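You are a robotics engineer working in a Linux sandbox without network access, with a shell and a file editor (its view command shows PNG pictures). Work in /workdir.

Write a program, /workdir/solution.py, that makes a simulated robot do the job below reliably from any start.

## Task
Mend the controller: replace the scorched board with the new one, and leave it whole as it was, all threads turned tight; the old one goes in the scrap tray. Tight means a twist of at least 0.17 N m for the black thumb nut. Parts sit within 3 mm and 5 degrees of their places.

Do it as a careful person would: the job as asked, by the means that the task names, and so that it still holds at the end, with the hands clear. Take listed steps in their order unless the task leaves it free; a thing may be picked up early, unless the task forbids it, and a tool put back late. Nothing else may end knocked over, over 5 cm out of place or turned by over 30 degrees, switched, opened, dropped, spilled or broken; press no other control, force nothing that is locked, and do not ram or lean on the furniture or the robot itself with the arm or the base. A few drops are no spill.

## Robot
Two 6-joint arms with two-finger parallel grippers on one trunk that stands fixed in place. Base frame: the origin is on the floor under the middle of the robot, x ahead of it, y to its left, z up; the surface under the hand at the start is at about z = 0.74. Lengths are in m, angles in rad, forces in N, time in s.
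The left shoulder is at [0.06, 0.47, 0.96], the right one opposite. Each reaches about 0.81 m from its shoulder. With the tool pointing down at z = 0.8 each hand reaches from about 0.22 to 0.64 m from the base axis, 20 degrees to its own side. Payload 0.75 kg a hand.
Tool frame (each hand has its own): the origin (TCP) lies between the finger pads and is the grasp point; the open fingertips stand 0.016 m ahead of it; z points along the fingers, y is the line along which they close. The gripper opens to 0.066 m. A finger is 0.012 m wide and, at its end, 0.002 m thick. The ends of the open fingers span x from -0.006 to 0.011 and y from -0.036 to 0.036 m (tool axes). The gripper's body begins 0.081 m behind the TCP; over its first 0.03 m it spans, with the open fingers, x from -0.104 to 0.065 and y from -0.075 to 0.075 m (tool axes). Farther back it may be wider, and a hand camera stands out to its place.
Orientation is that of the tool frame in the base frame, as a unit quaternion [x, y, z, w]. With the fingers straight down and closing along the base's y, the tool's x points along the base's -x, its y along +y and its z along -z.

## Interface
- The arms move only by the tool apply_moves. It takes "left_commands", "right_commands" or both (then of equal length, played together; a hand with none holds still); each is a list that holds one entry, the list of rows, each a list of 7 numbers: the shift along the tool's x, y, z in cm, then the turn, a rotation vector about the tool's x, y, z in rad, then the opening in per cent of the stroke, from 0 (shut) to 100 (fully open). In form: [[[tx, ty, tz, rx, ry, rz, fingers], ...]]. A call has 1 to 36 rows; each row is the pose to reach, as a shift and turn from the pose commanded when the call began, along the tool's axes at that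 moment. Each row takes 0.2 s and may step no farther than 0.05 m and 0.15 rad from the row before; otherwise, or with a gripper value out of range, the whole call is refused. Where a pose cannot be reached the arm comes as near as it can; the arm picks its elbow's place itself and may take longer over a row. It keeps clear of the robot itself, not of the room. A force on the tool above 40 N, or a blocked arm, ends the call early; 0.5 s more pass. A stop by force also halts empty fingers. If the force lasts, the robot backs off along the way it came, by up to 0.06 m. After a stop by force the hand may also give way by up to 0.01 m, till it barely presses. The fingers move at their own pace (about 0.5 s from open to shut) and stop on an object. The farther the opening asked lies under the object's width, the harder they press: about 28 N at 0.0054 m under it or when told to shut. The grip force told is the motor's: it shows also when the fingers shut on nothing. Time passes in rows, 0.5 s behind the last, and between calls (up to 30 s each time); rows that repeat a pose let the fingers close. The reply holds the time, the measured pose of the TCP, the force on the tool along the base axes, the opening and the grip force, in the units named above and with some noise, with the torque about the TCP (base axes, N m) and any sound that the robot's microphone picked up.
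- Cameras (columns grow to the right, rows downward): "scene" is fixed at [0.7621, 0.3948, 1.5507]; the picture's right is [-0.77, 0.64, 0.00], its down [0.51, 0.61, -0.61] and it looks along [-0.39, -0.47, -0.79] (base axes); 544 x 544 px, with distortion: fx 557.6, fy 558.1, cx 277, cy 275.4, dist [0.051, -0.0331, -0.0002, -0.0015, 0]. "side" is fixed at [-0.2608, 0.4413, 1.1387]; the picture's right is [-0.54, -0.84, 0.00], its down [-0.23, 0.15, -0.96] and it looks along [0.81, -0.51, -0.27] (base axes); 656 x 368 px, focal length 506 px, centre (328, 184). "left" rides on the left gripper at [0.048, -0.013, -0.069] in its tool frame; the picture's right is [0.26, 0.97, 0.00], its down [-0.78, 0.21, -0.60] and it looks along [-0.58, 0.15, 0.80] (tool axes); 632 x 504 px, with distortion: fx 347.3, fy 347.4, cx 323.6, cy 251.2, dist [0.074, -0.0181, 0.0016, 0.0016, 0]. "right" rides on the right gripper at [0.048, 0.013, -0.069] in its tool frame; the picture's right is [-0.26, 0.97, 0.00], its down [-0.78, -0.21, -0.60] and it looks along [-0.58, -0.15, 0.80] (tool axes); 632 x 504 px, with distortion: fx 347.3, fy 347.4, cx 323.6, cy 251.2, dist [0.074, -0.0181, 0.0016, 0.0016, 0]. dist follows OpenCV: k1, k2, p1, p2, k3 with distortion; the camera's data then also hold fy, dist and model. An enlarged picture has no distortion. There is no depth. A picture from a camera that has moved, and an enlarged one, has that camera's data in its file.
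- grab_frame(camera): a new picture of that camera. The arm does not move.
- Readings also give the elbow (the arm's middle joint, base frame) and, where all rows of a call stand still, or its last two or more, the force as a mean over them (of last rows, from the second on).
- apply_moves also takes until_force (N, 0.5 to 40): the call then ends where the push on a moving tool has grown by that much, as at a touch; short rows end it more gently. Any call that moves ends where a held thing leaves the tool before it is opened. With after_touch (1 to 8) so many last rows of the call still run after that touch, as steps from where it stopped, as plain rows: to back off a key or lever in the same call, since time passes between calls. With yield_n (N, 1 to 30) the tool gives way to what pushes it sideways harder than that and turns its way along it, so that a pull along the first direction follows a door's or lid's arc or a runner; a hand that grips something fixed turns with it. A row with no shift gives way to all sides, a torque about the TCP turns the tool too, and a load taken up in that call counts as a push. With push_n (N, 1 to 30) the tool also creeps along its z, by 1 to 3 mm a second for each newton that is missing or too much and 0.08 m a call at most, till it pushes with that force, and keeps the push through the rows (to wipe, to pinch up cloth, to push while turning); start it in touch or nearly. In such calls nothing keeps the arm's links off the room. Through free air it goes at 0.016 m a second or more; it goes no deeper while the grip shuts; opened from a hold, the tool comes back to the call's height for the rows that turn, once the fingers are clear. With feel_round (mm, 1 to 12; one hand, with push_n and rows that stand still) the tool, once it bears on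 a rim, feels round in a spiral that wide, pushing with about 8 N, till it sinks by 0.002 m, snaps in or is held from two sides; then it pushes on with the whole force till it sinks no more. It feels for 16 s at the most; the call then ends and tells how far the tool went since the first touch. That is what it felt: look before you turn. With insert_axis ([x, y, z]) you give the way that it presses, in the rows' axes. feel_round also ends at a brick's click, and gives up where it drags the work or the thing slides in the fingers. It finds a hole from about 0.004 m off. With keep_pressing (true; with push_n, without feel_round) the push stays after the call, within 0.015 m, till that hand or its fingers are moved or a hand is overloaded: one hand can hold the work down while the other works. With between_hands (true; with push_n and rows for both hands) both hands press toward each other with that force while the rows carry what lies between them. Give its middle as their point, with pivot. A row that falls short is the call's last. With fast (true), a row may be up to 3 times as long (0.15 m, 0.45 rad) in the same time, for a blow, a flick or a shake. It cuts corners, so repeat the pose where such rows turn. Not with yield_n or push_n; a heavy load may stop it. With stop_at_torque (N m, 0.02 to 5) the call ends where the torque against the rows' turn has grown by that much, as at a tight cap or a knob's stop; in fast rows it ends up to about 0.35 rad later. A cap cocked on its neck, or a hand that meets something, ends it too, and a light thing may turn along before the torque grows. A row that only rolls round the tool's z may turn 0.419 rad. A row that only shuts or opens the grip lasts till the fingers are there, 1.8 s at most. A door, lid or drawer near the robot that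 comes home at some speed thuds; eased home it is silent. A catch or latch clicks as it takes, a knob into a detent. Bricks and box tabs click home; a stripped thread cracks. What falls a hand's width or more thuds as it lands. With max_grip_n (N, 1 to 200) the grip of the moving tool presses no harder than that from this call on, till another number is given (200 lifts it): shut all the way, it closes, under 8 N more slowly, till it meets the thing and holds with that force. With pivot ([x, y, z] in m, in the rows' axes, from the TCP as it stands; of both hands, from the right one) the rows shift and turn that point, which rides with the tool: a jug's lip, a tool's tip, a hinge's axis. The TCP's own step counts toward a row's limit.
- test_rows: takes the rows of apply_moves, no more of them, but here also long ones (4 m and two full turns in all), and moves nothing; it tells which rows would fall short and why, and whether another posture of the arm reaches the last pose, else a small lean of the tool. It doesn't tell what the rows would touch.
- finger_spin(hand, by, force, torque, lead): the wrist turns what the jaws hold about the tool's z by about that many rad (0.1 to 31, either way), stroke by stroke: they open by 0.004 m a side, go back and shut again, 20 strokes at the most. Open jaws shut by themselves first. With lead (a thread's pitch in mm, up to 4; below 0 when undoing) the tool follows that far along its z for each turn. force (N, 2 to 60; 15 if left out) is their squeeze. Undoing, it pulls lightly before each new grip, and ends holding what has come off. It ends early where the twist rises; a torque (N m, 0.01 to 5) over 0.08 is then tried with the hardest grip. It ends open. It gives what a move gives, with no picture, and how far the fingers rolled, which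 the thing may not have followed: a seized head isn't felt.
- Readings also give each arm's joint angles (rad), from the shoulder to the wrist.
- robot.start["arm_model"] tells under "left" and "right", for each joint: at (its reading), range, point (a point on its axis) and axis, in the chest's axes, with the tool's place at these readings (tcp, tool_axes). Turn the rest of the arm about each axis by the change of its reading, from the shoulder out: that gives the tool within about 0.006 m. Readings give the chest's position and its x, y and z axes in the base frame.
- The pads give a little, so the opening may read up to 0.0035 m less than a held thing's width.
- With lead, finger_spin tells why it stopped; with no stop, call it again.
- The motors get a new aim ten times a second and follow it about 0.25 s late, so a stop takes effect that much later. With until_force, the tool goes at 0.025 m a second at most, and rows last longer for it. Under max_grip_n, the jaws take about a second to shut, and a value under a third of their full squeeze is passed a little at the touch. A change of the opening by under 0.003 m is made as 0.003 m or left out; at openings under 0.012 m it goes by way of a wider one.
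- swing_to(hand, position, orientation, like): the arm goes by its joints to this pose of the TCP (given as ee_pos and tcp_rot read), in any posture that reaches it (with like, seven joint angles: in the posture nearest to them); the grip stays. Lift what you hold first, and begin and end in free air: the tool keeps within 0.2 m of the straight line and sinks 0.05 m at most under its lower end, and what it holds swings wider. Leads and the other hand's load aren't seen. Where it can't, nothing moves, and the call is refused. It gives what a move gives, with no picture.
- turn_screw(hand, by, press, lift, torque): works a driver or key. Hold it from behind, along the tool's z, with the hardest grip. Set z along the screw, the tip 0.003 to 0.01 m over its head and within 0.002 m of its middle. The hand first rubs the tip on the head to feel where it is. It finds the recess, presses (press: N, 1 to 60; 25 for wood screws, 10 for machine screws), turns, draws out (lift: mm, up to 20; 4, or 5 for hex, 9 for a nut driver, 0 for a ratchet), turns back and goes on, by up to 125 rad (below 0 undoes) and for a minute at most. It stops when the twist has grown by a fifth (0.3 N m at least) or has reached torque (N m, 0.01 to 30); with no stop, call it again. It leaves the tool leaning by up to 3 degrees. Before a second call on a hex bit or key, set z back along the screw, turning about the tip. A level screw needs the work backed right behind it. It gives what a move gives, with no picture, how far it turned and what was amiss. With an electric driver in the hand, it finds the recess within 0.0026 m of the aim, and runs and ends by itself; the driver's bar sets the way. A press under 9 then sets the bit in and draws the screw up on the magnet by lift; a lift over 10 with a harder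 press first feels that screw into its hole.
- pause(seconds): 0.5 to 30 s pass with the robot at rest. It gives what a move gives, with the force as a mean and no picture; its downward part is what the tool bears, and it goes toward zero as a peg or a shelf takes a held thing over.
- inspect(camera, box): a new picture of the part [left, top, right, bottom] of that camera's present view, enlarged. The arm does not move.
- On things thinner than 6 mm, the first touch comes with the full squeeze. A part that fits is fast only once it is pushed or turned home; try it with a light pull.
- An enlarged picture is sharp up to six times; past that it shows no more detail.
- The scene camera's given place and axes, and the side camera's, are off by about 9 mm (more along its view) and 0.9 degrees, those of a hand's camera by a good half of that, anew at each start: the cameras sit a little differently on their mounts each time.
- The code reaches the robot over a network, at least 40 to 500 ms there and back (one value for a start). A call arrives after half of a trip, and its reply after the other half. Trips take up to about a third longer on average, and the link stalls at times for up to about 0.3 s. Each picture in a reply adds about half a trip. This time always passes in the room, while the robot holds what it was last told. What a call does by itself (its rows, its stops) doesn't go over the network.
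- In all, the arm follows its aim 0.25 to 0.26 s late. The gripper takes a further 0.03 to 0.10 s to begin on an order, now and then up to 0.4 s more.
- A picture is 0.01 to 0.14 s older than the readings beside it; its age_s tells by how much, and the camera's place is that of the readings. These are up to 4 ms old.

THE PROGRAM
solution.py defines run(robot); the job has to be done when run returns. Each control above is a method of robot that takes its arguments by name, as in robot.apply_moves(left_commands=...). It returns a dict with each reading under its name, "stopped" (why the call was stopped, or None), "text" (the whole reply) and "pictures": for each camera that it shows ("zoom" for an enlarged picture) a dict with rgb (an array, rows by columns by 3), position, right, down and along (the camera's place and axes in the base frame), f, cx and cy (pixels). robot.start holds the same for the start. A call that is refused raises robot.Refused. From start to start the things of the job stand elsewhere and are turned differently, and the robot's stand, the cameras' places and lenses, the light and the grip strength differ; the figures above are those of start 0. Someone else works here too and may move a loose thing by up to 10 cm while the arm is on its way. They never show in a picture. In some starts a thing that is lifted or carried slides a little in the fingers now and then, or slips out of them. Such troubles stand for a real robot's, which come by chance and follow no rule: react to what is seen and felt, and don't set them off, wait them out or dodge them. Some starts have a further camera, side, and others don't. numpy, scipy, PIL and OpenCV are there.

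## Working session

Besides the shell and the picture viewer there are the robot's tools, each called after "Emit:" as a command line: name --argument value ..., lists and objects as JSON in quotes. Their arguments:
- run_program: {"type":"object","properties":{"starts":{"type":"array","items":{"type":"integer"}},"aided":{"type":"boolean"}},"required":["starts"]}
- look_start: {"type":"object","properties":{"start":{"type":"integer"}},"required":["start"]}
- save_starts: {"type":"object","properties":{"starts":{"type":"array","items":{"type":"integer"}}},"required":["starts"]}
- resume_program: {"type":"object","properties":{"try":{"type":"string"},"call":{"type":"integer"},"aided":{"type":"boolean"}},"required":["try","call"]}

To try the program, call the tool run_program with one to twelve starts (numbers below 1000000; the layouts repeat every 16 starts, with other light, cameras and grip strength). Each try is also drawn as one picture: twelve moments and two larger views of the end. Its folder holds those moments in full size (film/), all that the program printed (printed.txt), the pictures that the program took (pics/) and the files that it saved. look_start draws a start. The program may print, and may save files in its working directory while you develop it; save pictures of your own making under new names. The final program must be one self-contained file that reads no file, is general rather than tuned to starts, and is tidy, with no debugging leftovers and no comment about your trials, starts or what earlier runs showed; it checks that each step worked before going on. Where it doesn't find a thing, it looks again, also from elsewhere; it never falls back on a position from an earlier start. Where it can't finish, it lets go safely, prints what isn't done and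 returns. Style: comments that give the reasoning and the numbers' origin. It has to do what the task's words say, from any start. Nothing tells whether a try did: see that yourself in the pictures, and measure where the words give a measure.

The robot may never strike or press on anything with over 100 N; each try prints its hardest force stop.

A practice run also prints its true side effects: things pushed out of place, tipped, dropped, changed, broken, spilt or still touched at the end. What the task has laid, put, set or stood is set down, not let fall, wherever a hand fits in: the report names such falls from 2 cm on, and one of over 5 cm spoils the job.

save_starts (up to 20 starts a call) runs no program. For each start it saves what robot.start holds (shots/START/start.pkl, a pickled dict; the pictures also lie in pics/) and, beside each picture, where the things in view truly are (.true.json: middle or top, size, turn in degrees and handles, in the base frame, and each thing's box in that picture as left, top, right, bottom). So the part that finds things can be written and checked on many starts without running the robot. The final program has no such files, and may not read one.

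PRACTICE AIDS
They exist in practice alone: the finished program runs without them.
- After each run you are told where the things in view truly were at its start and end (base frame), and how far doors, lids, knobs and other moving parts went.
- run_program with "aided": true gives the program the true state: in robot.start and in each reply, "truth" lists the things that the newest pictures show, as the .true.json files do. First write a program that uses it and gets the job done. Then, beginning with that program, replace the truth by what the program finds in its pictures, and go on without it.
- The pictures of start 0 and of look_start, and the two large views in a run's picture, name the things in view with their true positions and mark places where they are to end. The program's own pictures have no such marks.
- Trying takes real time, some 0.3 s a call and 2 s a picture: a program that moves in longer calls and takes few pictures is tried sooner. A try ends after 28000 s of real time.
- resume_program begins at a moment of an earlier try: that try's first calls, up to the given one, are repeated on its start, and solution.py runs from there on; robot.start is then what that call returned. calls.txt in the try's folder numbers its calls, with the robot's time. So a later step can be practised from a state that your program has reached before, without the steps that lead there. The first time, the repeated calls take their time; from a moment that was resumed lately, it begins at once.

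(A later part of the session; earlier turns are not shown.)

View /tmp/a.png

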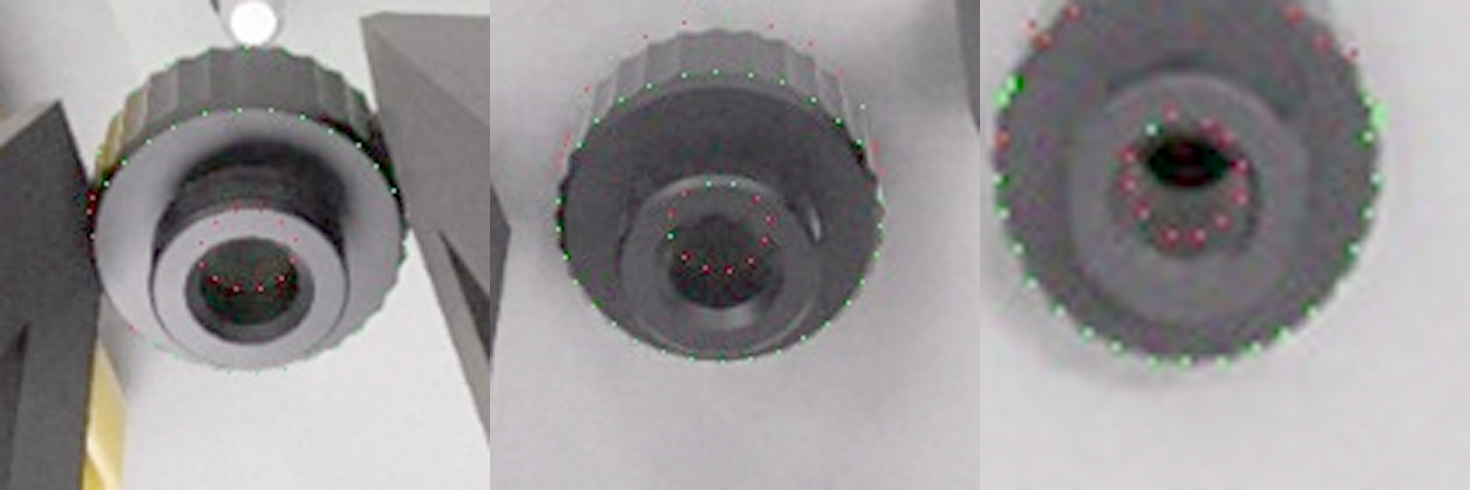

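```bash
cd /workdir && wc -l src/*.py && cat dev/mk2.sh && cat src/a_geo.py src/b_vis.py
```

```text
    71 src/a_geo.py
   383 src/b_vis.py
   150 src/c_models.py
   279 src/d_arm.py
    58 src/e_world.py
   207 src/f_cell.py
   265 src/g_hands.py
   689 src/h_job.py
  2102 total
#!/bin/bash
# usage: mk2.sh [run_dir step [until [extra.py]]]
cd /workdir; R=None; [ -n "$1" ] && [ "$1" != - ] && { R="'/workdir/runs/$1/ck$2.pkl'"; grep -E "=== (step|end) $2 " runs/$1/log.txt; }
( cat src/[a-h]_*.py dev/dbg2.py; echo "RESUME=$R; UNTIL=${3:-None}"; [ -n "$4" ] && cat dev/$4 ) > solution.py; python3 -m py_compile solution.py
from contextlib import suppress
from functools import cached_property

import cv2
import numpy as np
from scipy.spatial import ConvexHull
from scipy.spatial.transform import Rotation

MM = 1e-3
DEG = np.pi / 180
EX, EY, EZ = np.eye(3)


# ---------------------------------------------------------------------------
# Poses: 4 x 4 matrices; a twist is a shift (m) and a rotation vector (rad).
# ---------------------------------------------------------------------------

def rot(vector):
    return cv2.Rodrigues(np.asarray(vector, float))[0]


def rotvec(matrix):
    return Rotation.from_matrix(matrix[:3, :3]).as_rotvec()


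def pose(place=(0, 0, 0), turn=np.eye(3)):
    result = np.eye(4)
    result[:3, :3], result[:3, 3] = turn, place
    return result


def flat(x, y, z, yaw=0.0):
    return pose((x, y, z), rot(EZ * yaw))


def raised(p, height):
    return pose(EZ * height) @ p


def inv(p):
    return pose(-p[:3, :3].T @ p[:3, 3], p[:3, :3].T)


def carry(p, points):
    return np.asarray(points, float) @ p[:3, :3].T + p[:3, 3]


def from_twist(twist):
    return pose(twist[:3], rot(twist[3:]))


def to_twist(p):
    return np.r_[p[:3, 3], rotvec(p)]


def yaw_of(p):
    return np.arctan2(p[1, 0], p[0, 0])


def wrap(angle):
    return (angle + np.pi) % (2 * np.pi) - np.pi


def norm(vector):
    return float(np.linalg.norm(vector))


def unit(vectors):
    vectors = np.asarray(vectors, float)
    return vectors / np.maximum(np.linalg.norm(vectors, axis=-1, keepdims=True), 1e-12)


# ---------------------------------------------------------------------------
# Seeing: the edges of a part's model are laid onto the edges in a picture.
# ---------------------------------------------------------------------------

class Picture:
    """A picture freed of distortion, with the camera's pose as the robot tells it."""

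    def __init__(self, data):
        self.f = np.array([data["f"], data.get("fy", data["f"])], float)
        self.c = np.array([data["cx"], data["cy"]], float)
        rgb = np.ascontiguousarray(data["rgb"], np.uint8)
        if np.any(data.get("dist", 0)):
            lens = np.array([[self.f[0], 0, self.c[0]], [0, self.f[1], self.c[1]], [0, 0, 1]])
            u, v = cv2.initUndistortRectifyMap(lens, np.array(data["dist"], float), None, lens,
                                               rgb.shape[1::-1], cv2.CV_32FC1)
            rows = np.flatnonzero(((v >= 0) & (v <= rgb.shape[0] - 1)).all(1))
            columns = np.flatnonzero(((u >= 0) & (u <= rgb.shape[1] - 1)).all(0))
            filled = np.ix_(rows, columns)
            rgb = cv2.remap(rgb, u[filled], v[filled], cv2.INTER_CUBIC,
                            borderMode=cv2.BORDER_REPLICATE)
            self.c -= columns[0], rows[0]
        self.rgb = rgb
        self.size = np.array(rgb.shape[1::-1])
        u, _, v = np.linalg.svd(np.array([data["right"], data["down"], data["along"]], float).T)
        self.told = pose(data["position"], u @ v)
        # Brightness and two colour differences. The colours count double, since the pale
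        # green hood differs from the grey bench in little else.
        r, g, b = np.moveaxis(rgb.astype(np.float32), 2, 0)
        level = 180 / max(np.percentile(g, 75), 60)
        grey = cv2.GaussianBlur((r + 2 * g + b) / 4, (0, 0), 0.7)
        tints = [cv2.GaussianBlur(t, (0, 0), 1.2) for t in (2 * g - r - b, r - b)]
        self.tones = (np.dstack([grey, *tints]) * level).astype(np.float32)
        self.answers = {}

    def project(self, points):
        """Pixels of points given in the camera's axes."""
        return points[..., :2] / np.maximum(points[..., 2:], 1e-3) * self.f + self.c

    def rays(self, pixels):
        pixels = np.asarray(pixels, float)
        return np.concatenate([(pixels - self.c) / self.f, np.ones(pixels.shape[:-1] + (1,))], -1)

    def holds(self, pixels, margin=3):
        return np.all((pixels >= margin) & (pixels <= self.size - 1 - margin), axis=-1)

    def sample(self, pixels, image=None):
        image = self.tones if image is None else image
        where = np.ascontiguousarray(pixels, np.float32).reshape(len(pixels), -1, 2)
        values = cv2.remap(image, where, None, cv2.INTER_LINEAR, borderMode=cv2.BORDER_REPLICATE)
        return values.reshape(pixels.shape[:-1] + image.shape[2:])

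    def edge_maps(self, cell):
        """Coarse maps, one for each of 16 directions, of how well a step runs that way.

        Maps 0 to 15 want it lighter ahead, 16 to 23 take either sign. The mean over the
        directions is taken off, so that clutter such as print earns nothing.
        """
        if cell not in self.answers:
            smooth = cv2.GaussianBlur(self.tones, (0, 0), 0.3 * cell)
            dx, dy = (cv2.Sobel(smooth, cv2.CV_32F, *way) / 8 for way in ((1, 0), (0, 1)))
            whole = np.sum(dx ** 2 + dy ** 2, 2) + 1e-6
            block = np.ones((cell + 1, cell + 1), np.uint8)
            signed, plain = [None] * 16, []
            for k in range(8):
                change = dx * np.float32(np.cos(k * np.pi / 8)) + dy * np.float32(np.sin(k * np.pi / 8))
                power = np.sum(change ** 2, 2)
                worth = (power / whole) ** 4 * power / (power + 2.5 ** 2)
                for slot, side in ((k, change[..., 0] > 0), (k + 8, change[..., 0] <= 0)):
                    signed[slot] = cv2.dilate(worth * side, block)[::cell, ::cell]
                plain.append(np.maximum(signed[k], signed[k + 8]))
            signed, plain = np.array(signed), np.array(plain)
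            self.answers[cell] = np.concatenate([signed - signed.mean(0), plain - plain.mean(0)])
        return self.answers[cell]

    @cached_property
    def colours(self):
        """Maps from 0 to 1 of a few colours. Most of the lighter half of a picture is the
        grey bench, so that serves as the white balance."""
        rgb = cv2.GaussianBlur(self.rgb.astype(np.float32), (0, 0), 1.5) + 1
        rgb /= np.median(rgb[rgb[..., 1] >= 0.6 * np.percentile(rgb[..., 1], 90)], axis=0)
        r, g, b = np.moveaxis(rgb, 2, 0)
        light = rgb.mean(2)
        green, yellow = (g - (r + b) / 2) / light, ((r + g) / 2 - b) / light
        tint = np.hypot(green, 0.5 * yellow)
        return {"dark": ramp(light, 0.7, 0.5) * ramp(tint, 0.25, 0.15),
                "sage": ramp(green, 0.02, 0.045) * ramp(tint, 0.22, 0.14) * ramp(light, 0.35, 0.5),
                "green": ramp((g - r) / light, 0.12, 0.25) * ramp(green, 0.1, 0.18),
                "yellow": ramp(yellow, 0.08, 0.2) * ramp((r - g) / light, -0.02, 0.02),
                "grey": ramp(tint, 0.055, 0.035) * ramp(light, 0.5, 0.65)}


def ramp(values, nothing, full):
    return np.clip((values - nothing) / (full - nothing), 0, 1)


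def half_spaces(corners):
    return np.unique(ConvexHull(corners).equations.round(7), axis=0)


def hidden(solids, eye, points, slack=0.4 * MM):
    """Which points lie behind any of the convex solids, seen from the eye."""
    result = np.zeros(len(points), bool)
    way = points - eye
    for planes in solids:
        room = -(planes[:, :3] @ eye + planes[:, 3] + slack)
        rate = way @ planes[:, :3].T
        cross = room / np.where(np.abs(rate) < 1e-12, 1e-12, rate)
        enter = np.where(rate < 0, cross, 0).max(1)
        leave = np.where(rate >= 0, cross, 1).min(1)
        result |= np.maximum(enter, 0) < np.minimum(leave, 1)
    return result


class Shape:
    """Points on the edges of a rigid part, and the solids that may hide them. Given in mm.

    A tone says whether a piece is darker (-1) or lighter (+1) than what lies behind it.
    """

    def __init__(self):
        self.rows, self.posts, self.solids = np.zeros((0, 15)), [], []

    def add(self, points, tangent, face, other_face, tone, weight, mark=False):
        """An edge between two faces, or (mark) the border of a patch on the first of them."""
        rows = np.empty((len(points), 15))
        rows[:, :3], rows[:, 3:6] = np.asarray(points) * MM, unit(tangent)
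        rows[:, 6:9], rows[:, 9:12], rows[:, 12:] = face, other_face, (tone, weight, mark)
        self.rows = np.vstack([self.rows, rows])

    def line(self, a, b, face, other_face, tone=0, weight=1.0, step=3.0, mark=False, trim=1.0):
        a, b = np.array(a, float), np.array(b, float)
        length = norm(b - a)
        trim = min(trim / length, 0.3)
        count = max(2, int(length / step + 0.37))
        share = trim + (1 - 2 * trim) * (np.arange(count)[:, None] + 0.5) / count
        self.add(a + share * (b - a), b - a, face, other_face, tone, weight, mark)

    def box(self, low, high, tone=0, weight=1.0, step=3.0, trim=1.0, skip=(), upright=1.0):
        """A block, without the edges of the faces in skip; upright weighs its upright edges."""
        ends = np.array([low, high], float)
        self.hull([(x, y, z) for x in ends[:, 0] for y in ends[:, 1] for z in ends[:, 2]])
        for k in np.flatnonzero(weight * np.array([1, 1, upright])):
            i, j = (k + 1) % 3, (k + 2) % 3
            for m in (0, 1):
                for n in (0, 1):
                    if "-+"[m] + "xyz"[i] not in skip and "-+"[n] + "xyz"[j] not in skip:
                        span = ends.copy()
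                        span[:, i], span[:, j] = ends[m, i], ends[n, j]
                        self.line(*span, np.eye(3)[i] * (2 * m - 1), np.eye(3)[j] * (2 * n - 1),
                                  tone, weight * (upright if k == 2 else 1), step, trim=trim)

    def hull(self, corners):
        self.solids.append(half_spaces(np.array(corners, float) * MM))

    def ring(self, centre, radius, face=EZ, tone=0, weight=1.0, count=24, mark=False):
        """The rim of a round face, or (mark) a round patch."""
        first = unit(np.cross(face, EX if abs(face[0]) < 0.9 else EY))
        angle = np.arange(count)[:, None] * 2 * np.pi / count
        out = np.cos(angle) * first + np.sin(angle) * np.cross(face, first)
        points = np.array(centre) + radius * out
        if weight:
            self.add(points, np.cross(face, out), face, out, tone, weight, mark)
        return points

    def post(self, x, y, radius, bottom, top, tone=0, weight=1.0, rims=(1, 1), step=2.0):
        """An upright cylinder; its outline depends on where it is seen from."""
        self.hull(np.vstack([self.ring((x, y, bottom), radius, -EZ, tone, weight * rims[0]),
                             self.ring((x, y, top), radius, EZ, tone, weight * rims[1])])[::2])
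        count = max(2, int((top - bottom) / step + 0.37))
        heights = bottom + (top - bottom) * (np.arange(count) + 1) / (count + 1)
        if weight:
            self.posts += [(x * MM, y * MM, z * MM, radius * MM, tone, weight) for z in heights]

    def join(self, other, at=np.eye(4), edges=True):
        if edges:
            rows = other.rows.copy()
            rows[:, :3] = carry(at, rows[:, :3])
            for k in (3, 6, 9):
                rows[:, k:k + 3] = rows[:, k:k + 3] @ at[:3, :3].T
            self.rows = np.vstack([self.rows, rows])
            self.posts += [(*carry(at, p[:3]), *p[3:]) for p in other.posts]
        self.solids += [planes @ inv(at) for planes in other.solids]
        return self

    def edges(self, eye):
        """Per point: place, tangent, the way out of the piece, tone, weight, facing the eye."""
        place, tangent, face, other = (self.rows[:, k:k + 3] for k in (0, 3, 6, 9))
        tone, weight, mark = self.rows[:, 12], self.rows[:, 13], self.rows[:, 14] > 0
        sight = unit(eye - place)
        first, second = np.sum(sight * face, 1), np.sum(sight * other, 1)
        facing = np.where(mark, first > 0.2, np.maximum(first, second) > 0.03)
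        outline = mark | (np.minimum(first, second) < 0)
        # A crease beside a face seen edge-on would be mixed up with the outline next to it.
        facing &= outline | (np.minimum(first, second) > 0.1)
        out = np.where(mark[:, None], other, face + other)
        parts = [place, tangent, out, tone * outline, weight * np.where(outline, 1, 0.5), facing]
        if self.posts:
            posts = np.array(self.posts)
            way = (eye - posts[:, :3]) * (1, 1, 0)
            cos = np.minimum(posts[:, 3:4] / np.linalg.norm(way, axis=1, keepdims=True), 1)
            for side in (-1, 1):
                out = cos * unit(way) + side * np.sqrt(1 - cos ** 2) * np.cross(EZ, unit(way))
                steep = np.abs(unit(eye - posts[:, :3])[:, 2]) < 0.97
                more = [posts[:, :3] + posts[:, 3:4] * out, np.tile(EZ, (len(posts), 1)), out,
                        posts[:, 4], posts[:, 5], steep]
                parts = [np.concatenate(pair) for pair in zip(parts, more)]
        return parts


class Trace:
    """The edge points of a shape that show in a picture, given the shape's pose in the camera."""

    def __init__(self, picture, shape, seen, screens=()):
        self.picture = picture
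        eye = inv(seen)[:3, 3]
        place, tangent, out, tone, weight, keep = shape.edges(eye)
        points = carry(seen, place)
        keep = keep & (points[:, 2] > 0.02) & picture.holds(picture.project(points))
        keep[keep] = ~hidden(shape.solids, eye, place[keep])
        keep[keep] = ~hidden(screens, np.zeros(3), points[keep], -0.7 * MM)
        self.index = np.flatnonzero(keep)
        self.place, self.tone, self.weight = place[keep], tone[keep], weight[keep]
        self.pixels = picture.project(points[keep])
        self.along = unit(picture.project(carry(seen, self.place + tangent[keep] * 1e-4)) - self.pixels)
        normal = self.along[:, ::-1] * (1, -1)
        outward = picture.project(carry(seen, self.place + out[keep] * 1e-4)) - self.pixels
        self.normal = normal * np.where(np.sum(normal * outward, 1) < 0, -1, 1)[:, None]

    def steps(self, reach):
        """The strength of the picture's step at each pixel across each edge point."""
        across = np.arange(-reach - 1.5, reach + 2)
        grid = (self.pixels[:, None, None] + across[:, None, None] * self.normal[:, None, None]
                + np.array([-2, 0, 2])[:, None] * self.along[:, None, None])
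        change = np.diff(self.picture.sample(grid).mean(2), axis=1)
        size = np.linalg.norm(change, axis=2)
        return np.where(change[:, :, 0] * self.tone[:, None] > 0, 0, size)

    def match(self, reach):
        """How far across each point the likeliest edge lies (px), and how clear it is (0 to 1)."""
        size = self.steps(reach)
        middle = size[:, 1:-1]
        offset = np.arange(-reach, reach + 1)
        peak = (middle >= size[:, :-2]) & (middle > size[:, 2:])
        merit = peak * middle / (middle + 8) * np.exp(-(offset / reach) ** 2)
        best, row = merit.argmax(1), np.arange(len(size))
        a, b, c = size[row, best], size[row, best + 1], size[row, best + 2]
        shift = offset[best] + np.clip(0.5 * (a - c) / np.minimum(a - 2 * b + c, -1e-6), -0.5, 0.5)
        return shift, (merit[row, best] > 0) * b ** 2 / (b ** 2 + 3.0 ** 2)

    def slide(self, reach, cell):
        """The shift in the picture, within reach pixels, that lays most points on edges."""
        maps = self.picture.edge_maps(cell)
        span = int(np.ceil(reach / cell))
        total = np.zeros((2 * span + 1, 2 * span + 1), np.float32)
        way = np.round(np.arctan2(self.normal[:, 1], self.normal[:, 0]) * 8 / np.pi).astype(int)
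        slot = np.where(self.tone == 0, 16 + way % 8, (way + 8 * (self.tone > 0)) % 16)
        spots = np.round(self.pixels / cell).astype(int) - span
        for k, (u, v), weight in zip(slot, spots, self.weight):
            part = maps[k, max(v, 0):v + 2 * span + 1, max(u, 0):u + 2 * span + 1]
            total[max(-v, 0):, max(-u, 0):][:part.shape[0], :part.shape[1]] += weight * part
        v, u = np.unravel_index(total.argmax(), total.shape)
        return total[v, u], (np.array([u, v]) - span) * cell


def spread(shift, turn):
    """A pose's covariance from its spreads along and about the axes (one number, or three)."""
    return np.diag(np.r_[np.ones(3) * shift, np.ones(3) * turn] ** 2)


class Fit:
    """A shape's pose in a picture's camera, refined on the edges.

    The guess counts as a measurement too, with the given covariance in the shape's own axes:
    that settles whatever the visible edges leave open.
    """

    def __init__(self, picture, shape, guess, doubt, screens=(), begin=None, reach=6):
        self.picture = picture
        self.seen = guess if begin is None else begin
        firmness = np.linalg.inv(doubt)
        self.count, self.share, self.doubt = 0, 0.0, doubt
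        for width in [reach, reach, (reach + 3) // 2, 3, 3, 2, 2]:
            self.trace = trace = Trace(picture, shape, self.seen, screens)
            if len(trace.place) < 12:
                self.count, self.share = 0, 0.0
                break
            shift, clear = trace.match(width)
            rates = self.rates(trace)
            back = to_twist(inv(self.seen) @ guess)
            step = np.zeros(6)
            for scale in (0.6, 0.35, 0.25):
                # Neighbouring points share their errors, so each counts as good to 1 px only.
                weight = clear * trace.weight / (1 + ((shift - rates @ step) / (scale * width)) ** 2) ** 2
                self.doubt = np.linalg.inv(rates.T @ (rates * weight[:, None]) + firmness)
                step = self.doubt @ (rates.T @ (weight * shift) + firmness @ back)
            self.seen = self.seen @ from_twist(step)
            self.hits = (np.abs(shift - rates @ step) < 0.9) & (clear > 0.3)
            self.count = int(self.hits.sum())
            self.share = float(np.average(self.hits, weights=trace.weight))

    def rates(self, trace):
        """Pixels across each edge point for each part of a twist of the shape."""
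        points = carry(self.seen, trace.place)
        push = trace.normal * self.picture.f / points[:, 2:]
        push = np.c_[push, -np.sum(push * points[:, :2], 1) / points[:, 2]] @ self.seen[:3, :3]
        return np.c_[push, np.cross(trace.place, push)]

    @property
    def merit(self):
        return self.count * self.share

    def share_of(self, colour, points):
        """How much of a colour the picture shows at points (mm) in the shape's axes."""
        pixels = self.picture.project(carry(self.seen, np.array(points) * MM))
        return float(self.picture.sample(pixels, self.picture.colours[colour].astype(np.float32)).mean())


def ladder(reach, step):
    """Up to seven values, a step apart, that cover a reach either side of zero."""
    count = min(round(reach / step), 3)
    return np.arange(-count, count + 1) * step


def slid(picture, shape, guess, slack, doubt, screens):
    """A guess slid across the view, by slack (m) at most, to where its edges fit best, and a score."""
    trace = Trace(picture, shape, guess, screens)
    if len(trace.place) < 12:
        return -np.inf, guess
    middle = trace.place.mean(0)
    reach = slack * picture.f[0] / carry(guess, middle)[2]
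    score, shift = trace.slide(reach, 2 if reach < 40 else 3)
    # The covariance tells whether the part has more likely shifted or the camera swung.
    goal, twist = picture.project(carry(guess, middle)) + shift, np.zeros(6)
    for _ in range(2):
        spots = np.array([picture.project(carry(guess @ from_twist(twist + nudge), middle))
                          for nudge in np.vstack([np.zeros(6), 1e-5 * np.eye(6)])])
        rates = (spots[1:] - spots[0]).T / 1e-5
        twist = twist + doubt @ rates.T @ np.linalg.solve(rates @ doubt @ rates.T, goal - spots[0])
    return score / np.sqrt(trace.weight.sum()), guess @ from_twist(twist)


def seek(picture, shape, guesses, slack, doubt, screens=(), keep=3):
    """The best fit near any of the guesses, which may be off across the view by slack (m)."""
    found = [slid(picture, shape, guess, slack, doubt, screens) for guess in guesses]
    if slack > 0.01:
        # A part that has slid that far shows other faces, so the best few slide again.
        found.sort(key=lambda item: -item[0])
        found = [slid(picture, shape, guess, slack / 3, doubt, screens) for _, guess in found[:3 * keep]]
    found.sort(key=lambda item: -item[0])
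    return max((Fit(picture, shape, guess, doubt, screens) for _, guess in found[:keep]), key=lambda fit: fit.merit)


def blind_spots(picture, screens):
    """The pixels that the screens cover."""
    grid = np.stack(np.meshgrid(*(np.arange(2, size, 4) for size in picture.size)), -1)
    covered = hidden(screens, np.zeros(3), picture.rays(grid.reshape(-1, 2)), -1.5 * MM)
    return cv2.resize(covered.reshape(grid.shape[:2]).astype(np.float32), tuple(picture.size))


def scan(picture, camera, marks, places, yaws, screens=()):
    """The likeliest few of the given places and yaws for a thing that stands on the bench.

    Its marks are points (mm), listed under the colour that they should show. Each colour has
    to be there; a mark out of sight counts as half met.
    """
    blind, view = blind_spots(picture, screens), inv(camera)
    feet = carry(view, places).astype(np.float32)
    scores = np.ones((len(yaws), len(places)))
    for colour, points in marks.items():
        image = (picture.colours[colour] * (1 - blind) + 0.5 * blind).astype(np.float32)
        for row, yaw in enumerate(yaws):
            offsets = np.array(points) * MM @ (view[:3, :3] @ rot(EZ * yaw)).T
            pixels = picture.project(feet[:, None] + offsets.astype(np.float32))
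            scores[row] *= np.where(picture.holds(pixels), picture.sample(pixels, image), 0.5).mean(1)
    scores **= 1 / len(marks)
    found = []
    while len(found) < 4 and scores.max() > 0.6:
        row, column = np.unravel_index(scores.argmax(), scores.shape)
        found.append(flat(*places[column], yaws[row]))
        scores[np.ix_(np.abs(np.sin(yaws - yaws[row])) < 0.3,
                      np.linalg.norm(places - places[column], axis=1) < 0.025)] = 0
    return found
```

```bash
cd /workdir && cat src/c_models.py src/d_arm.py
```

```text
# ---------------------------------------------------------------------------
# The parts, in mm, as measured in enlarged pictures. Each stands on z = 0.
# The controller's x runs along it, and the boards' heat sinks face that way.
# ---------------------------------------------------------------------------

BENCH = 0.74
STUD_X, STUD_TOP = 63.0, 80.5
PLINTH, HOOD_HEIGHT, FAN_HEIGHT = 14.0, 60.0, 14.3
NUT_RADIUS, NUT_HEIGHT = 10.8, 14.0
SLOTS, SLOT_FLOOR, GUIDE_TOP = (-34.0, -2.0, 30.0), 15.6, 41.6
BOARD_HEIGHT, BOARD_FRONT, BOARD_BACK = 50.0, 9.0, -3.1


def at_mm(x, y, z):
    return pose(np.array([x, y, z]) * MM)


HOOD_SEAT = at_mm(0, 0, PLINTH)
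NUT_SEATS = [at_mm(side * STUD_X, 0, PLINTH + HOOD_HEIGHT) for side in (-1, 1)]
BOARD_SEATS = [at_mm(x, 0, SLOT_FLOOR) for x in SLOTS]
REST_SEAT = at_mm(0.4, 0, 7.8) @ pose(turn=rot(EY * 1.5 * DEG))


def finger_shape(width):
    """Both fingers in the tool's axes: wedges whose inner faces spread by 5.5 degrees."""
    shape = Shape()
    for side in (-1, 1):
        def section(back):
            inner = side * (width / MM / 2 + 0.0967 * back)
            outer = inner + side * (2.45 + 0.324 * back)
            far, near, z = -1.35 - 0.35 * back, 8.45 + 0.208 * back, 16 - back
            return [(far, inner, z), (near + 0.6, inner, z), (near, outer, z), (far, outer, z)]
        tip = section(0)
        shape.line(tip[0], tip[1], -side * EY, EZ, -1, step=1)
        shape.line(tip[0], section(62)[0], -side * EY, -EX, -1, step=2)
        shape.line(tip[2], section(36)[2], EX, side * EY, -1, step=1.5)
        shape.hull(tip + section(70))
    return shape


def nut_shape():
    shape = Shape()
    shape.post(0, 0, NUT_RADIUS, 5.65, NUT_HEIGHT - 0.4, -1, rims=(1, 0))
    shape.ring((0, 0, NUT_HEIGHT), NUT_RADIUS - 0.35, tone=-1, count=32)
    shape.ring((0, 0, NUT_HEIGHT), 3.19, tone=-1, count=12, mark=True)
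    return shape


def stud_shape():
    """What stands out of the hood: the hole, the thread and its tapered tip."""
    shape = Shape()
    shape.ring((0, 0, 0), 3.0, tone=-1, count=16, mark=True)
    shape.post(0, 0, 2.5, 0, 4, rims=(0, 0), step=1)
    shape.ring((0, 0, STUD_TOP - PLINTH - HOOD_HEIGHT), 1.65, count=12, mark=True)
    return shape


def hood_shape():
    shape = Shape()
    shape.box((-76, -33, 0), (76, 33, HOOD_HEIGHT), trim=3, upright=0)
    shape.box((-20, -20, HOOD_HEIGHT), (20, 20, HOOD_HEIGHT + FAN_HEIGHT), -1, step=2, trim=3,
              upright=0)
    for side in (-1, 1):
        for slit in range(-6, 7):
            for way in (-1, 1):
                x = 8.1 * slit + 1.2 * way
                shape.line((x, 33 * side, 13), (x, 33 * side, 44.5), side * EY, way * EX, -1, 0.5,
                           step=8, mark=True)
    return shape


def loose_hood_shape():
    shape = hood_shape()
    for side in (-1, 1):
        shape.ring((side * STUD_X, 0, HOOD_HEIGHT), 3.0, tone=-1, count=16, mark=True)
    return shape


def shut_shape(nuts):
    """The controller under its hood; nuts gives the height (m) of the nut on each stud that has one."""
    shape = Shape().join(hood_shape(), HOOD_SEAT)
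    shape.box((-76, -33, 0), (76, 33, PLINTH), trim=3, weight=0.3, skip=("+z",), upright=0)
    for stud, seat in enumerate(NUT_SEATS):
        shape.join(*((nut_shape(), raised(seat, nuts[stud])) if stud in nuts else (stud_shape(), seat)))
    return shape


def board_shape(sink=1):
    """A board on its edge, with the heat sink toward +x; sink is that one's tone."""
    shape = Shape()
    shape.box((-0.8, -23, 0), (0.8, 23, BOARD_HEIGHT), step=2)
    shape.box((0.8, -15.1, 29.5), (2.8, 15.1, BOARD_HEIGHT), sink, step=2, skip=("-x", "+x"))
    for y in 4.78 * np.arange(-3, 4):
        shape.box((2.8, y - 0.76, 29.5), (BOARD_FRONT, y + 0.76, BOARD_HEIGHT), sink, 0.5,
                  skip=("-x", "-z"), trim=0.5)
    for y in (-10, 10):
        shape.box((BOARD_BACK, y - 4.9, 34.2), (-0.8, y + 4.9, 47.9), -1, 0.5, skip=("+x",))
    return shape


def open_shape(boards):
    """The open controller; boards gives the tone of the heat sink in each slot that is filled."""
    shape = Shape()
    shape.box((-75.7, -32.8, 0), (75.7, 32.8, 13.4), weight=0.3, trim=3, upright=0)
    shape.box((-55, -28.5, PLINTH), (55, 28.5, SLOT_FLOOR), -1, skip=("-z",), upright=0)
    for side in (-1, 1):
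        shape.post(STUD_X * side, 0, 4.35, PLINTH, 71, rims=(1, 0))
        shape.post(STUD_X * side, 0, 2.5, 73, STUD_TOP, weight=0.5, rims=(0, 0))
    for slot, x in enumerate(SLOTS):
        shape.box((x - 4.4, -27.4, SLOT_FLOOR), (x + 4.4, 27.4, 24.6), -1, 0.5)
        for y in (-24.05, 24.05):
            shape.box((x - 3.5, y - 3.5, 24.6), (x + 3.5, y + 3.5, GUIDE_TOP), 1, step=1.5, trim=0.7)
        if slot in boards:
            shape.join(board_shape(boards[slot]), BOARD_SEATS[slot])
    return shape


def rest_shape():
    shape = Shape()
    shape.box((-29.8, -34.85, 0), (29.8, 34.85, 7.2), -1, trim=2, upright=0.3)
    shape.box((-9.8, -29, 7.2), (9.8, 29, 21.4), -1, 0.5, skip=("-z",))
    return shape


def tray_shape():
    shape = Shape()
    shape.box((-75, -55, 1), (75, 55, 27), step=4, trim=12, upright=0)
    return shape


def mirrored(*points):
    return [(i * x, j * y, z) for x, y, z in points for i in (-1, 1) for j in (-1, 1)]


def hood_marks(foot):
    top = foot + HOOD_HEIGHT
    return {"dark": mirrored((17, 17, top + FAN_HEIGHT), (14, 5, top + FAN_HEIGHT), (5, 14, top + FAN_HEIGHT)),
            "sage": mirrored((38, 26, top), (70, 27, top), (42, 8, top))}


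SHUT_MARKS = hood_marks(PLINTH)
OPEN_MARKS = {"green": mirrored((50, 24, 16), (50, 10, 16), (18, 8, 16)), "grey": mirrored((68, 25, 14)),
              "yellow": mirrored((STUD_X - 1, 2, 40), (STUD_X + 1, 2, 60))}
REST_MARKS = {"dark": mirrored((25, 30, 7), (25, 10, 7), (8, 31, 7)),
              "grey": mirrored((45, 20, 0), (20, 50, 0))}
TRAY_MARKS = {"yellow": mirrored((68, 48, 26), (68, 15, 26), (25, 48, 26), (25, 15, 4)),
              "grey": mirrored((95, 30, 14), (45, 75, 14))}
NUT_MARKS = {"dark": mirrored((5, 5, 12)), "grey": mirrored((23, 10, 7), (10, 23, 7))}

# ---------------------------------------------------------------------------
# Moving: soft joints with friction, whose readings are some degrees off.
# ---------------------------------------------------------------------------

STROKE = 0.066
JOINTS = [0, 1, 3, 4, 5, 6]         # the third of the seven readings is a dummy
JITTER = np.array([1.2, 1.5, 2, 3, 3, 3]) * 1e-3    # chance error of a joint's resting place
STIFFNESS = np.array([200, 265, 350, 65, 90, 22])   # N m / rad: motor torque over the lag
ELBOW_STRAIGHT = np.arctan2(0.06, 0.30)             # the upper arm is cranked by 0.06 m
DOWN = np.diag([-1.0, 1.0, -1.0])   # fingers down, closing along y


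class Upset(Exception):
    """A step didn't go as meant. It may be tried again after a fresh look."""


class Trouble(Exception):
    """A step didn't work, and trying again is no use."""


def hand_down(place, heading=0.0, lean=0.0, flipped=False):
    """A tool's pose. The fingers point down, or lean their tips toward the heading, and close
    across it. The camera trails behind them, unless the hand is flipped."""
    return pose(place, rot(EZ * heading) @ rot(-EY * lean) @ DOWN @ rot(EZ * np.pi * flipped))


def gap(a, b):
    """The twist, in base axes and about a's origin, that takes pose a to pose b."""
    return np.r_[b[:3, 3] - a[:3, 3], rotvec(b[:3, :3] @ a[:3, :3].T)]


class Chain:
    """An arm's kinematics, from the model that the robot gives."""

    def __init__(self, model, chest):
        self.rest = np.array(model["at"])[JOINTS]
        self.limits = np.array(model["range"])[JOINTS]
        self.points = np.array(model["point"])[JOINTS] + chest
        self.axes = unit(np.array(model["axis"])[JOINTS])
        u, _, v = np.linalg.svd(np.array(model["tool_axes"]).T)
        self.tool = pose(np.array(model["tcp"]) + chest, u @ v)
        self.shoulder, elbow, wrist = self.points[[1, 2, 4]]
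        self.span = norm(elbow - self.shoulder) + norm(wrist - elbow)
        self.wrist = carry(inv(self.tool), wrist)

    def unfold(self, angles):
        """The tool's pose, and each joint's point and axis."""
        link, points, axes = np.eye(4), [], []
        for point, axis, turn in zip(self.points, self.axes, angles - self.rest):
            points.append(carry(link, point))
            axes.append(link[:3, :3] @ axis)
            spin = rot(axis * turn)
            link = link @ pose(point - spin @ point, spin)
        return link @ self.tool, np.array(points), np.array(axes)

    def forward(self, angles):
        return self.unfold(angles)[0]

    def rates(self, angles):
        tool, points, axes = self.unfold(angles)
        return tool, np.vstack([np.cross(axes, tool[:3, 3] - points).T, axes.T])

    def solve(self, target, seed):
        """The angles nearest to the seed for a pose, or the nearest that the elbow allows."""
        angles = np.array(seed, float)
        for _ in range(40):
            tool, rates = self.rates(angles)
            step = np.linalg.solve(rates.T @ rates + 1e-6 * np.eye(6), rates.T @ gap(tool, target))
            before = angles
            angles = angles + step / max(1, np.abs(step).max() / 0.4)
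            angles[2] = max(angles[2], ELBOW_STRAIGHT + 0.02)
            if np.abs(angles - before).max() < 1e-6:
                break
        return angles


class Arm:
    """Takes a hand to true poses.

    The estimator supplies what the readings are off by (`error`: six joint offsets and a
    shift). Friction lets each joint stop short of its aim on either side, by up to 0.02 rad
    at the shoulder, which is 12 mm at the hand. So every row aims beyond its goal by that
    play, joint by joint, and the play is learnt from where the joints come to rest.
    """

    def __init__(self, robot, name, estimate):
        self.robot, self.name, self.estimate = robot, name, estimate
        self.side = 1 if name == "left" else -1
        self.chain = Chain(robot.start["arm_model"][name], np.array(robot.start["chest position"]))
        self.take(robot.start)
        self.aim = self.chain.forward(self.angles)
        self.opening = self.width
        self.load = 0.0
        self.heard = ""
        self.play = np.c_[np.zeros(6), np.ones(6)]
        self.play_doubt = np.array([np.diag([0.005, 0.25]) ** 2] * 6)

    def take(self, reply):
        self.reply = reply
        self.read = pose(reply[self.name + "_ee_pos"],
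                         Rotation.from_quat(reply[self.name + "_tcp_rot"]).as_matrix())
        self.angles = self.refined(np.array(reply[self.name + "_joint angles"])[JOINTS], self.read)
        self.width = reply[self.name + "_width"]
        self.force = np.array(reply.get(self.name + "_mean force", reply[self.name + "_contact_force"]))
        self.torque = np.array(reply[self.name + "_moment"]) @ self.read[:3, 2]

    def refined(self, angles, read):
        """Joint angles refined by a pose that was read, each weighed by its noise: 0.12 mm
        and 1.2 mrad for the pose, 0.6 mrad for an angle."""
        tool, rates = self.chain.rates(angles)
        noise = rates @ rates.T * 0.6e-3 ** 2 + spread(0.12 * MM, 1.2e-3)
        return angles + 0.6e-3 ** 2 * rates.T @ np.linalg.solve(noise, gap(tool, read))

    @property
    def error(self):
        return self.estimate[self.name]

    def pose_at(self, angles, error=None):
        error = self.error if error is None else error
        return pose(error[6:]) @ self.chain.forward(angles + error[:6])

    @property
    def pose(self):
        return self.pose_at(self.angles)

    def angles_for(self, target, seed=None):
        """The readings at a true pose, elbow up, and with the wrist's roll within its range."""
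        if seed is None:
            way = carry(target, self.chain.wrist) - self.chain.shoulder
            seed = np.array([-self.side * np.arctan2(way[1], way[0]), 0.4, 1.3, 0, 1.4, 0])
            seed[5] = rotvec(inv(self.chain.forward(seed)) @ target)[2]
        angles = self.chain.solve(pose(-self.error[6:]) @ target, seed + self.error[:6]) - self.error[:6]
        angles[5] = wrap(angles[5])
        return angles

    def ease(self, target):
        """How far (m) a pose lies within reach. An angle to spare counts 0.1 m a radian, be it
        to a joint's limit or to the straight wrist, where two joints would fight."""
        spare = self.chain.span - norm(carry(target, self.chain.wrist) - self.chain.shoulder)
        if spare < 0:
            return spare
        angles = self.angles_for(target)
        low, high = self.chain.limits.T
        return min(spare, 0.1 * min(*(angles - low), *(high - angles), angles[4] - 0.15))

    def overhang(self, at):
        """How far out from the shoulder the wrist is at a pose."""
        return norm((carry(at, self.chain.wrist) - self.chain.shoulder)[:2])

    def usual_play(self, angles):
        """Half the play of each joint; the shoulder's grows with the arm's overhang."""
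        return np.array([0.002, 0.004 + 0.028 * self.overhang(self.chain.forward(angles)), 0.005, 0.0015, 0.003, 0.0015])

    def lead(self, angles, force):
        """How far the aims have to lead the joints for the hand to exert a force."""
        return self.chain.rates(angles)[1][:3].T @ force / STIFFNESS

    def call(self, rows, **options):
        """Plays rows of twists from the present aim; tells whether they ran to their end."""
        fingers = float(np.clip(100 * self.opening / STROKE, 0, 100))
        rows = [[*(row * np.array([100, 100, 100, 1, 1, 1])).round(5).tolist(), fingers] for row in rows]
        try:
            self.take(self.robot.apply_moves(**{self.name + "_commands": [rows]}, **options))
        except self.robot.Refused as refusal:
            raise Upset(f"a move was refused ({refusal})") from refusal
        self.heard += "".join(line for line in self.reply["text"].splitlines() if "heard" in line)
        if self.reply["stopped"]:
            # After a stop the robot aims at where the hand is.
            self.aim = self.chain.forward(self.angles + self.play[:, 0])
            self.play_doubt[:, 0, 0] += 0.008 ** 2
        return not self.reply["stopped"]

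    def send(self, aims, opening=None, **options):
        """Plays joint aims as rows, with rows put in where a step would be too long."""
        self.opening = self.opening if opening is None else opening
        poses, last = [], self.aim
        for aim in np.clip(aims, *(self.chain.limits + (0.01, -0.01)).T):
            step = to_twist(inv(last) @ self.chain.forward(aim))
            count = int(max(norm(step[:3]) / 0.045, norm(step[3:]) / 0.14)) + 1
            poses += [last @ from_twist(step * (k + 1) / count) for k in range(count)]
            last = poses[-1]
        while poses:
            turned = np.cumsum([norm(gap(a, b)[3:]) for a, b in zip([self.aim] + poses, poses)])
            count = min(36, int(np.sum(turned < 3.0)))
            if not self.call([to_twist(inv(self.aim) @ p) for p in poses[:count]], **options):
                raise Upset(f"the {self.name} hand was {self.reply['stopped']}")
            self.aim, poses = poses[count - 1], poses[count:]

    def roll(self, by, opening=None, step=0.41, **options):
        """Sets the fingers, and then turns the last joint alone, so that the others stay where
        their friction holds them. Tells whether the turn ran to its end, or to a torque."""
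        count = int(abs(by) / step) + 1
        shares = np.arange(1, count + 1) / count
        if opening is not None:
            self.opening, shares = opening, np.r_[0, 0, shares]
        done = self.call([np.r_[np.zeros(5), by * share] for share in shares], **options)
        if done:
            self.aim = self.aim @ flat(0, 0, 0, by)
        elif "torque" not in self.reply["stopped"]:
            raise Upset(f"the {self.name} hand was {self.reply['stopped']}")
        return done

    def path(self, target, step=0.035, start=None):
        """Readings along a straight line. The turn follows the joints, so the roll can't wrap."""
        start = self.angles if start is None else start
        origin, goal = self.pose_at(start), self.angles_for(target)
        count = int(max(norm(gap(origin, target)[:3]) / step, np.abs(goal - start).max() / 0.11)) + 1
        angles = []
        for share in np.arange(1, count) / count:
            seed = start + share * (goal - start)
            place = origin[:3, 3] + share * (target[:3, 3] - origin[:3, 3])
            angles.append(self.angles_for(pose(place, self.pose_at(seed)[:3, :3]), seed))
        return np.array(angles + [goal])

    def follow(self, path, opening=None, free=True, relax=True):
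        """One pass along a path of readings. In free air it also teaches the play."""
        start = self.angles
        steps = np.diff(np.vstack([start, path]), axis=0)
        half = self.usual_play(path[-1])
        ways = np.sign(steps) * (np.abs(path[-1] - start) + np.abs(steps) > 0.06 * half)
        bearing = np.array([self.lead(angles, EZ * self.load) for angles in path])
        middle, reach = self.play[:, 0] + bearing, self.play[:, 1] * half
        # Take up the play first, so that all joints set off together. At the end let the aim
        # back to the middle of the play, where the joints don't creep on.
        aims = [start + middle[0] + 0.8 * ways[0] * reach, *(path + middle + ways * reach)]
        aims += [aims[-1]] * 2 + [path[-1] + middle[-1]] * relax
        self.send(aims, opening)
        self.play_doubt[:, 0, 0] += (0.0005 + 0.006 * min(np.abs(path[-1] - start)[:3].max(), 1)) ** 2
        for j in range(6) if free else ():
            way, moved = ways[-1, j], self.angles[j] - start[j]
            if len(path) < 3 and abs(moved) > 0.001:
                way = np.sign(moved)
            if way:
                lead = way * max(way * aims[-1][j], way * aims[-2][j]) - self.angles[j] - bearing[-1, j]
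                rates, doubt = np.array([1, way * half[j]]), self.play_doubt[j]
                gain = doubt @ rates / (rates @ doubt @ rates + JITTER[j] ** 2)
                self.play[j] += gain * (lead - rates @ self.play[j])
                self.play[j, 1] = np.clip(self.play[j, 1], 0.4, 1.8)
                self.play_doubt[j] = doubt - np.outer(gain, rates @ doubt) + np.diag([0, 0.02]) ** 2

    def miss(self, target):
        """A turn counts by what it does 3 cm from the fingertips; height matters least."""
        miss = gap(self.pose, target)
        return max(norm(miss[:3] * (1, 1, 0.6)), 0.03 * norm(miss[3:]))

    def move(self, target, within=0.01, opening=None, tries=5):
        """Goes straight to a true pose in free air, and corrects until it is that near (m).
        A load near the payload may be more than the shoulder lifts when it is far out. It then
        slides along the bench, so it is taken slowly, and its lag isn't mistaken for play."""
        for attempt in range(tries):
            if self.miss(target) < within and (attempt or opening is None):
                break
            self.follow(self.path(target, 0.008 if self.load else 0.035), opening, free=not self.load)

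    def ease_to(self, target, relax=True):
        """One slow pass toward a pose, where the hand may meet something on the way."""
        self.follow(self.path(target, 0.003), free=False, relax=relax)

    def press(self, force, at=None):
        """Pushes straight down (N), over and above the joints' friction, or stops pushing."""
        angles = self.angles if at is None else self.angles_for(at, self.angles)
        lead = self.lead(angles, -EZ * force)
        friction = np.tanh(lead / 0.002) * self.play[:, 1] * self.usual_play(angles)
        last, aim = self.chain.solve(self.aim, self.angles), angles + self.play[:, 0] + lead + friction
        self.send([last + (aim - last) * min(k / 3, 1) for k in range(1, 7)])

    def wiggle(self, sway, turn, axes):
        """Sways the fingertips along two level axes (m each) and twists them (rad), each at its
        own pace, about the present aim. The wrist alone does it, as it has the least friction."""
        middle = self.chain.solve(self.aim, self.angles)
        rates = self.chain.rates(self.angles)[1][np.ix_([0, 1, 5], [3, 4, 5])]
        beats = np.sin(2 * np.pi * np.arange(1, 25)[:, None] * np.array([4, 3, 5]) / 24)
        twists = np.c_[(beats[:, :2] * sway) @ axes[:2, :2].T, beats[:, 2] * turn]
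        self.send(middle + np.pad(np.linalg.solve(rates, twists.T).T, ((0, 0), (3, 0))))

    def grip(self, opening, force=200):
        """Sets the fingers; 200 N lifts the limit on their squeeze."""
        self.send([self.chain.solve(self.aim, self.angles)] * 4, opening, max_grip_n=force)
```

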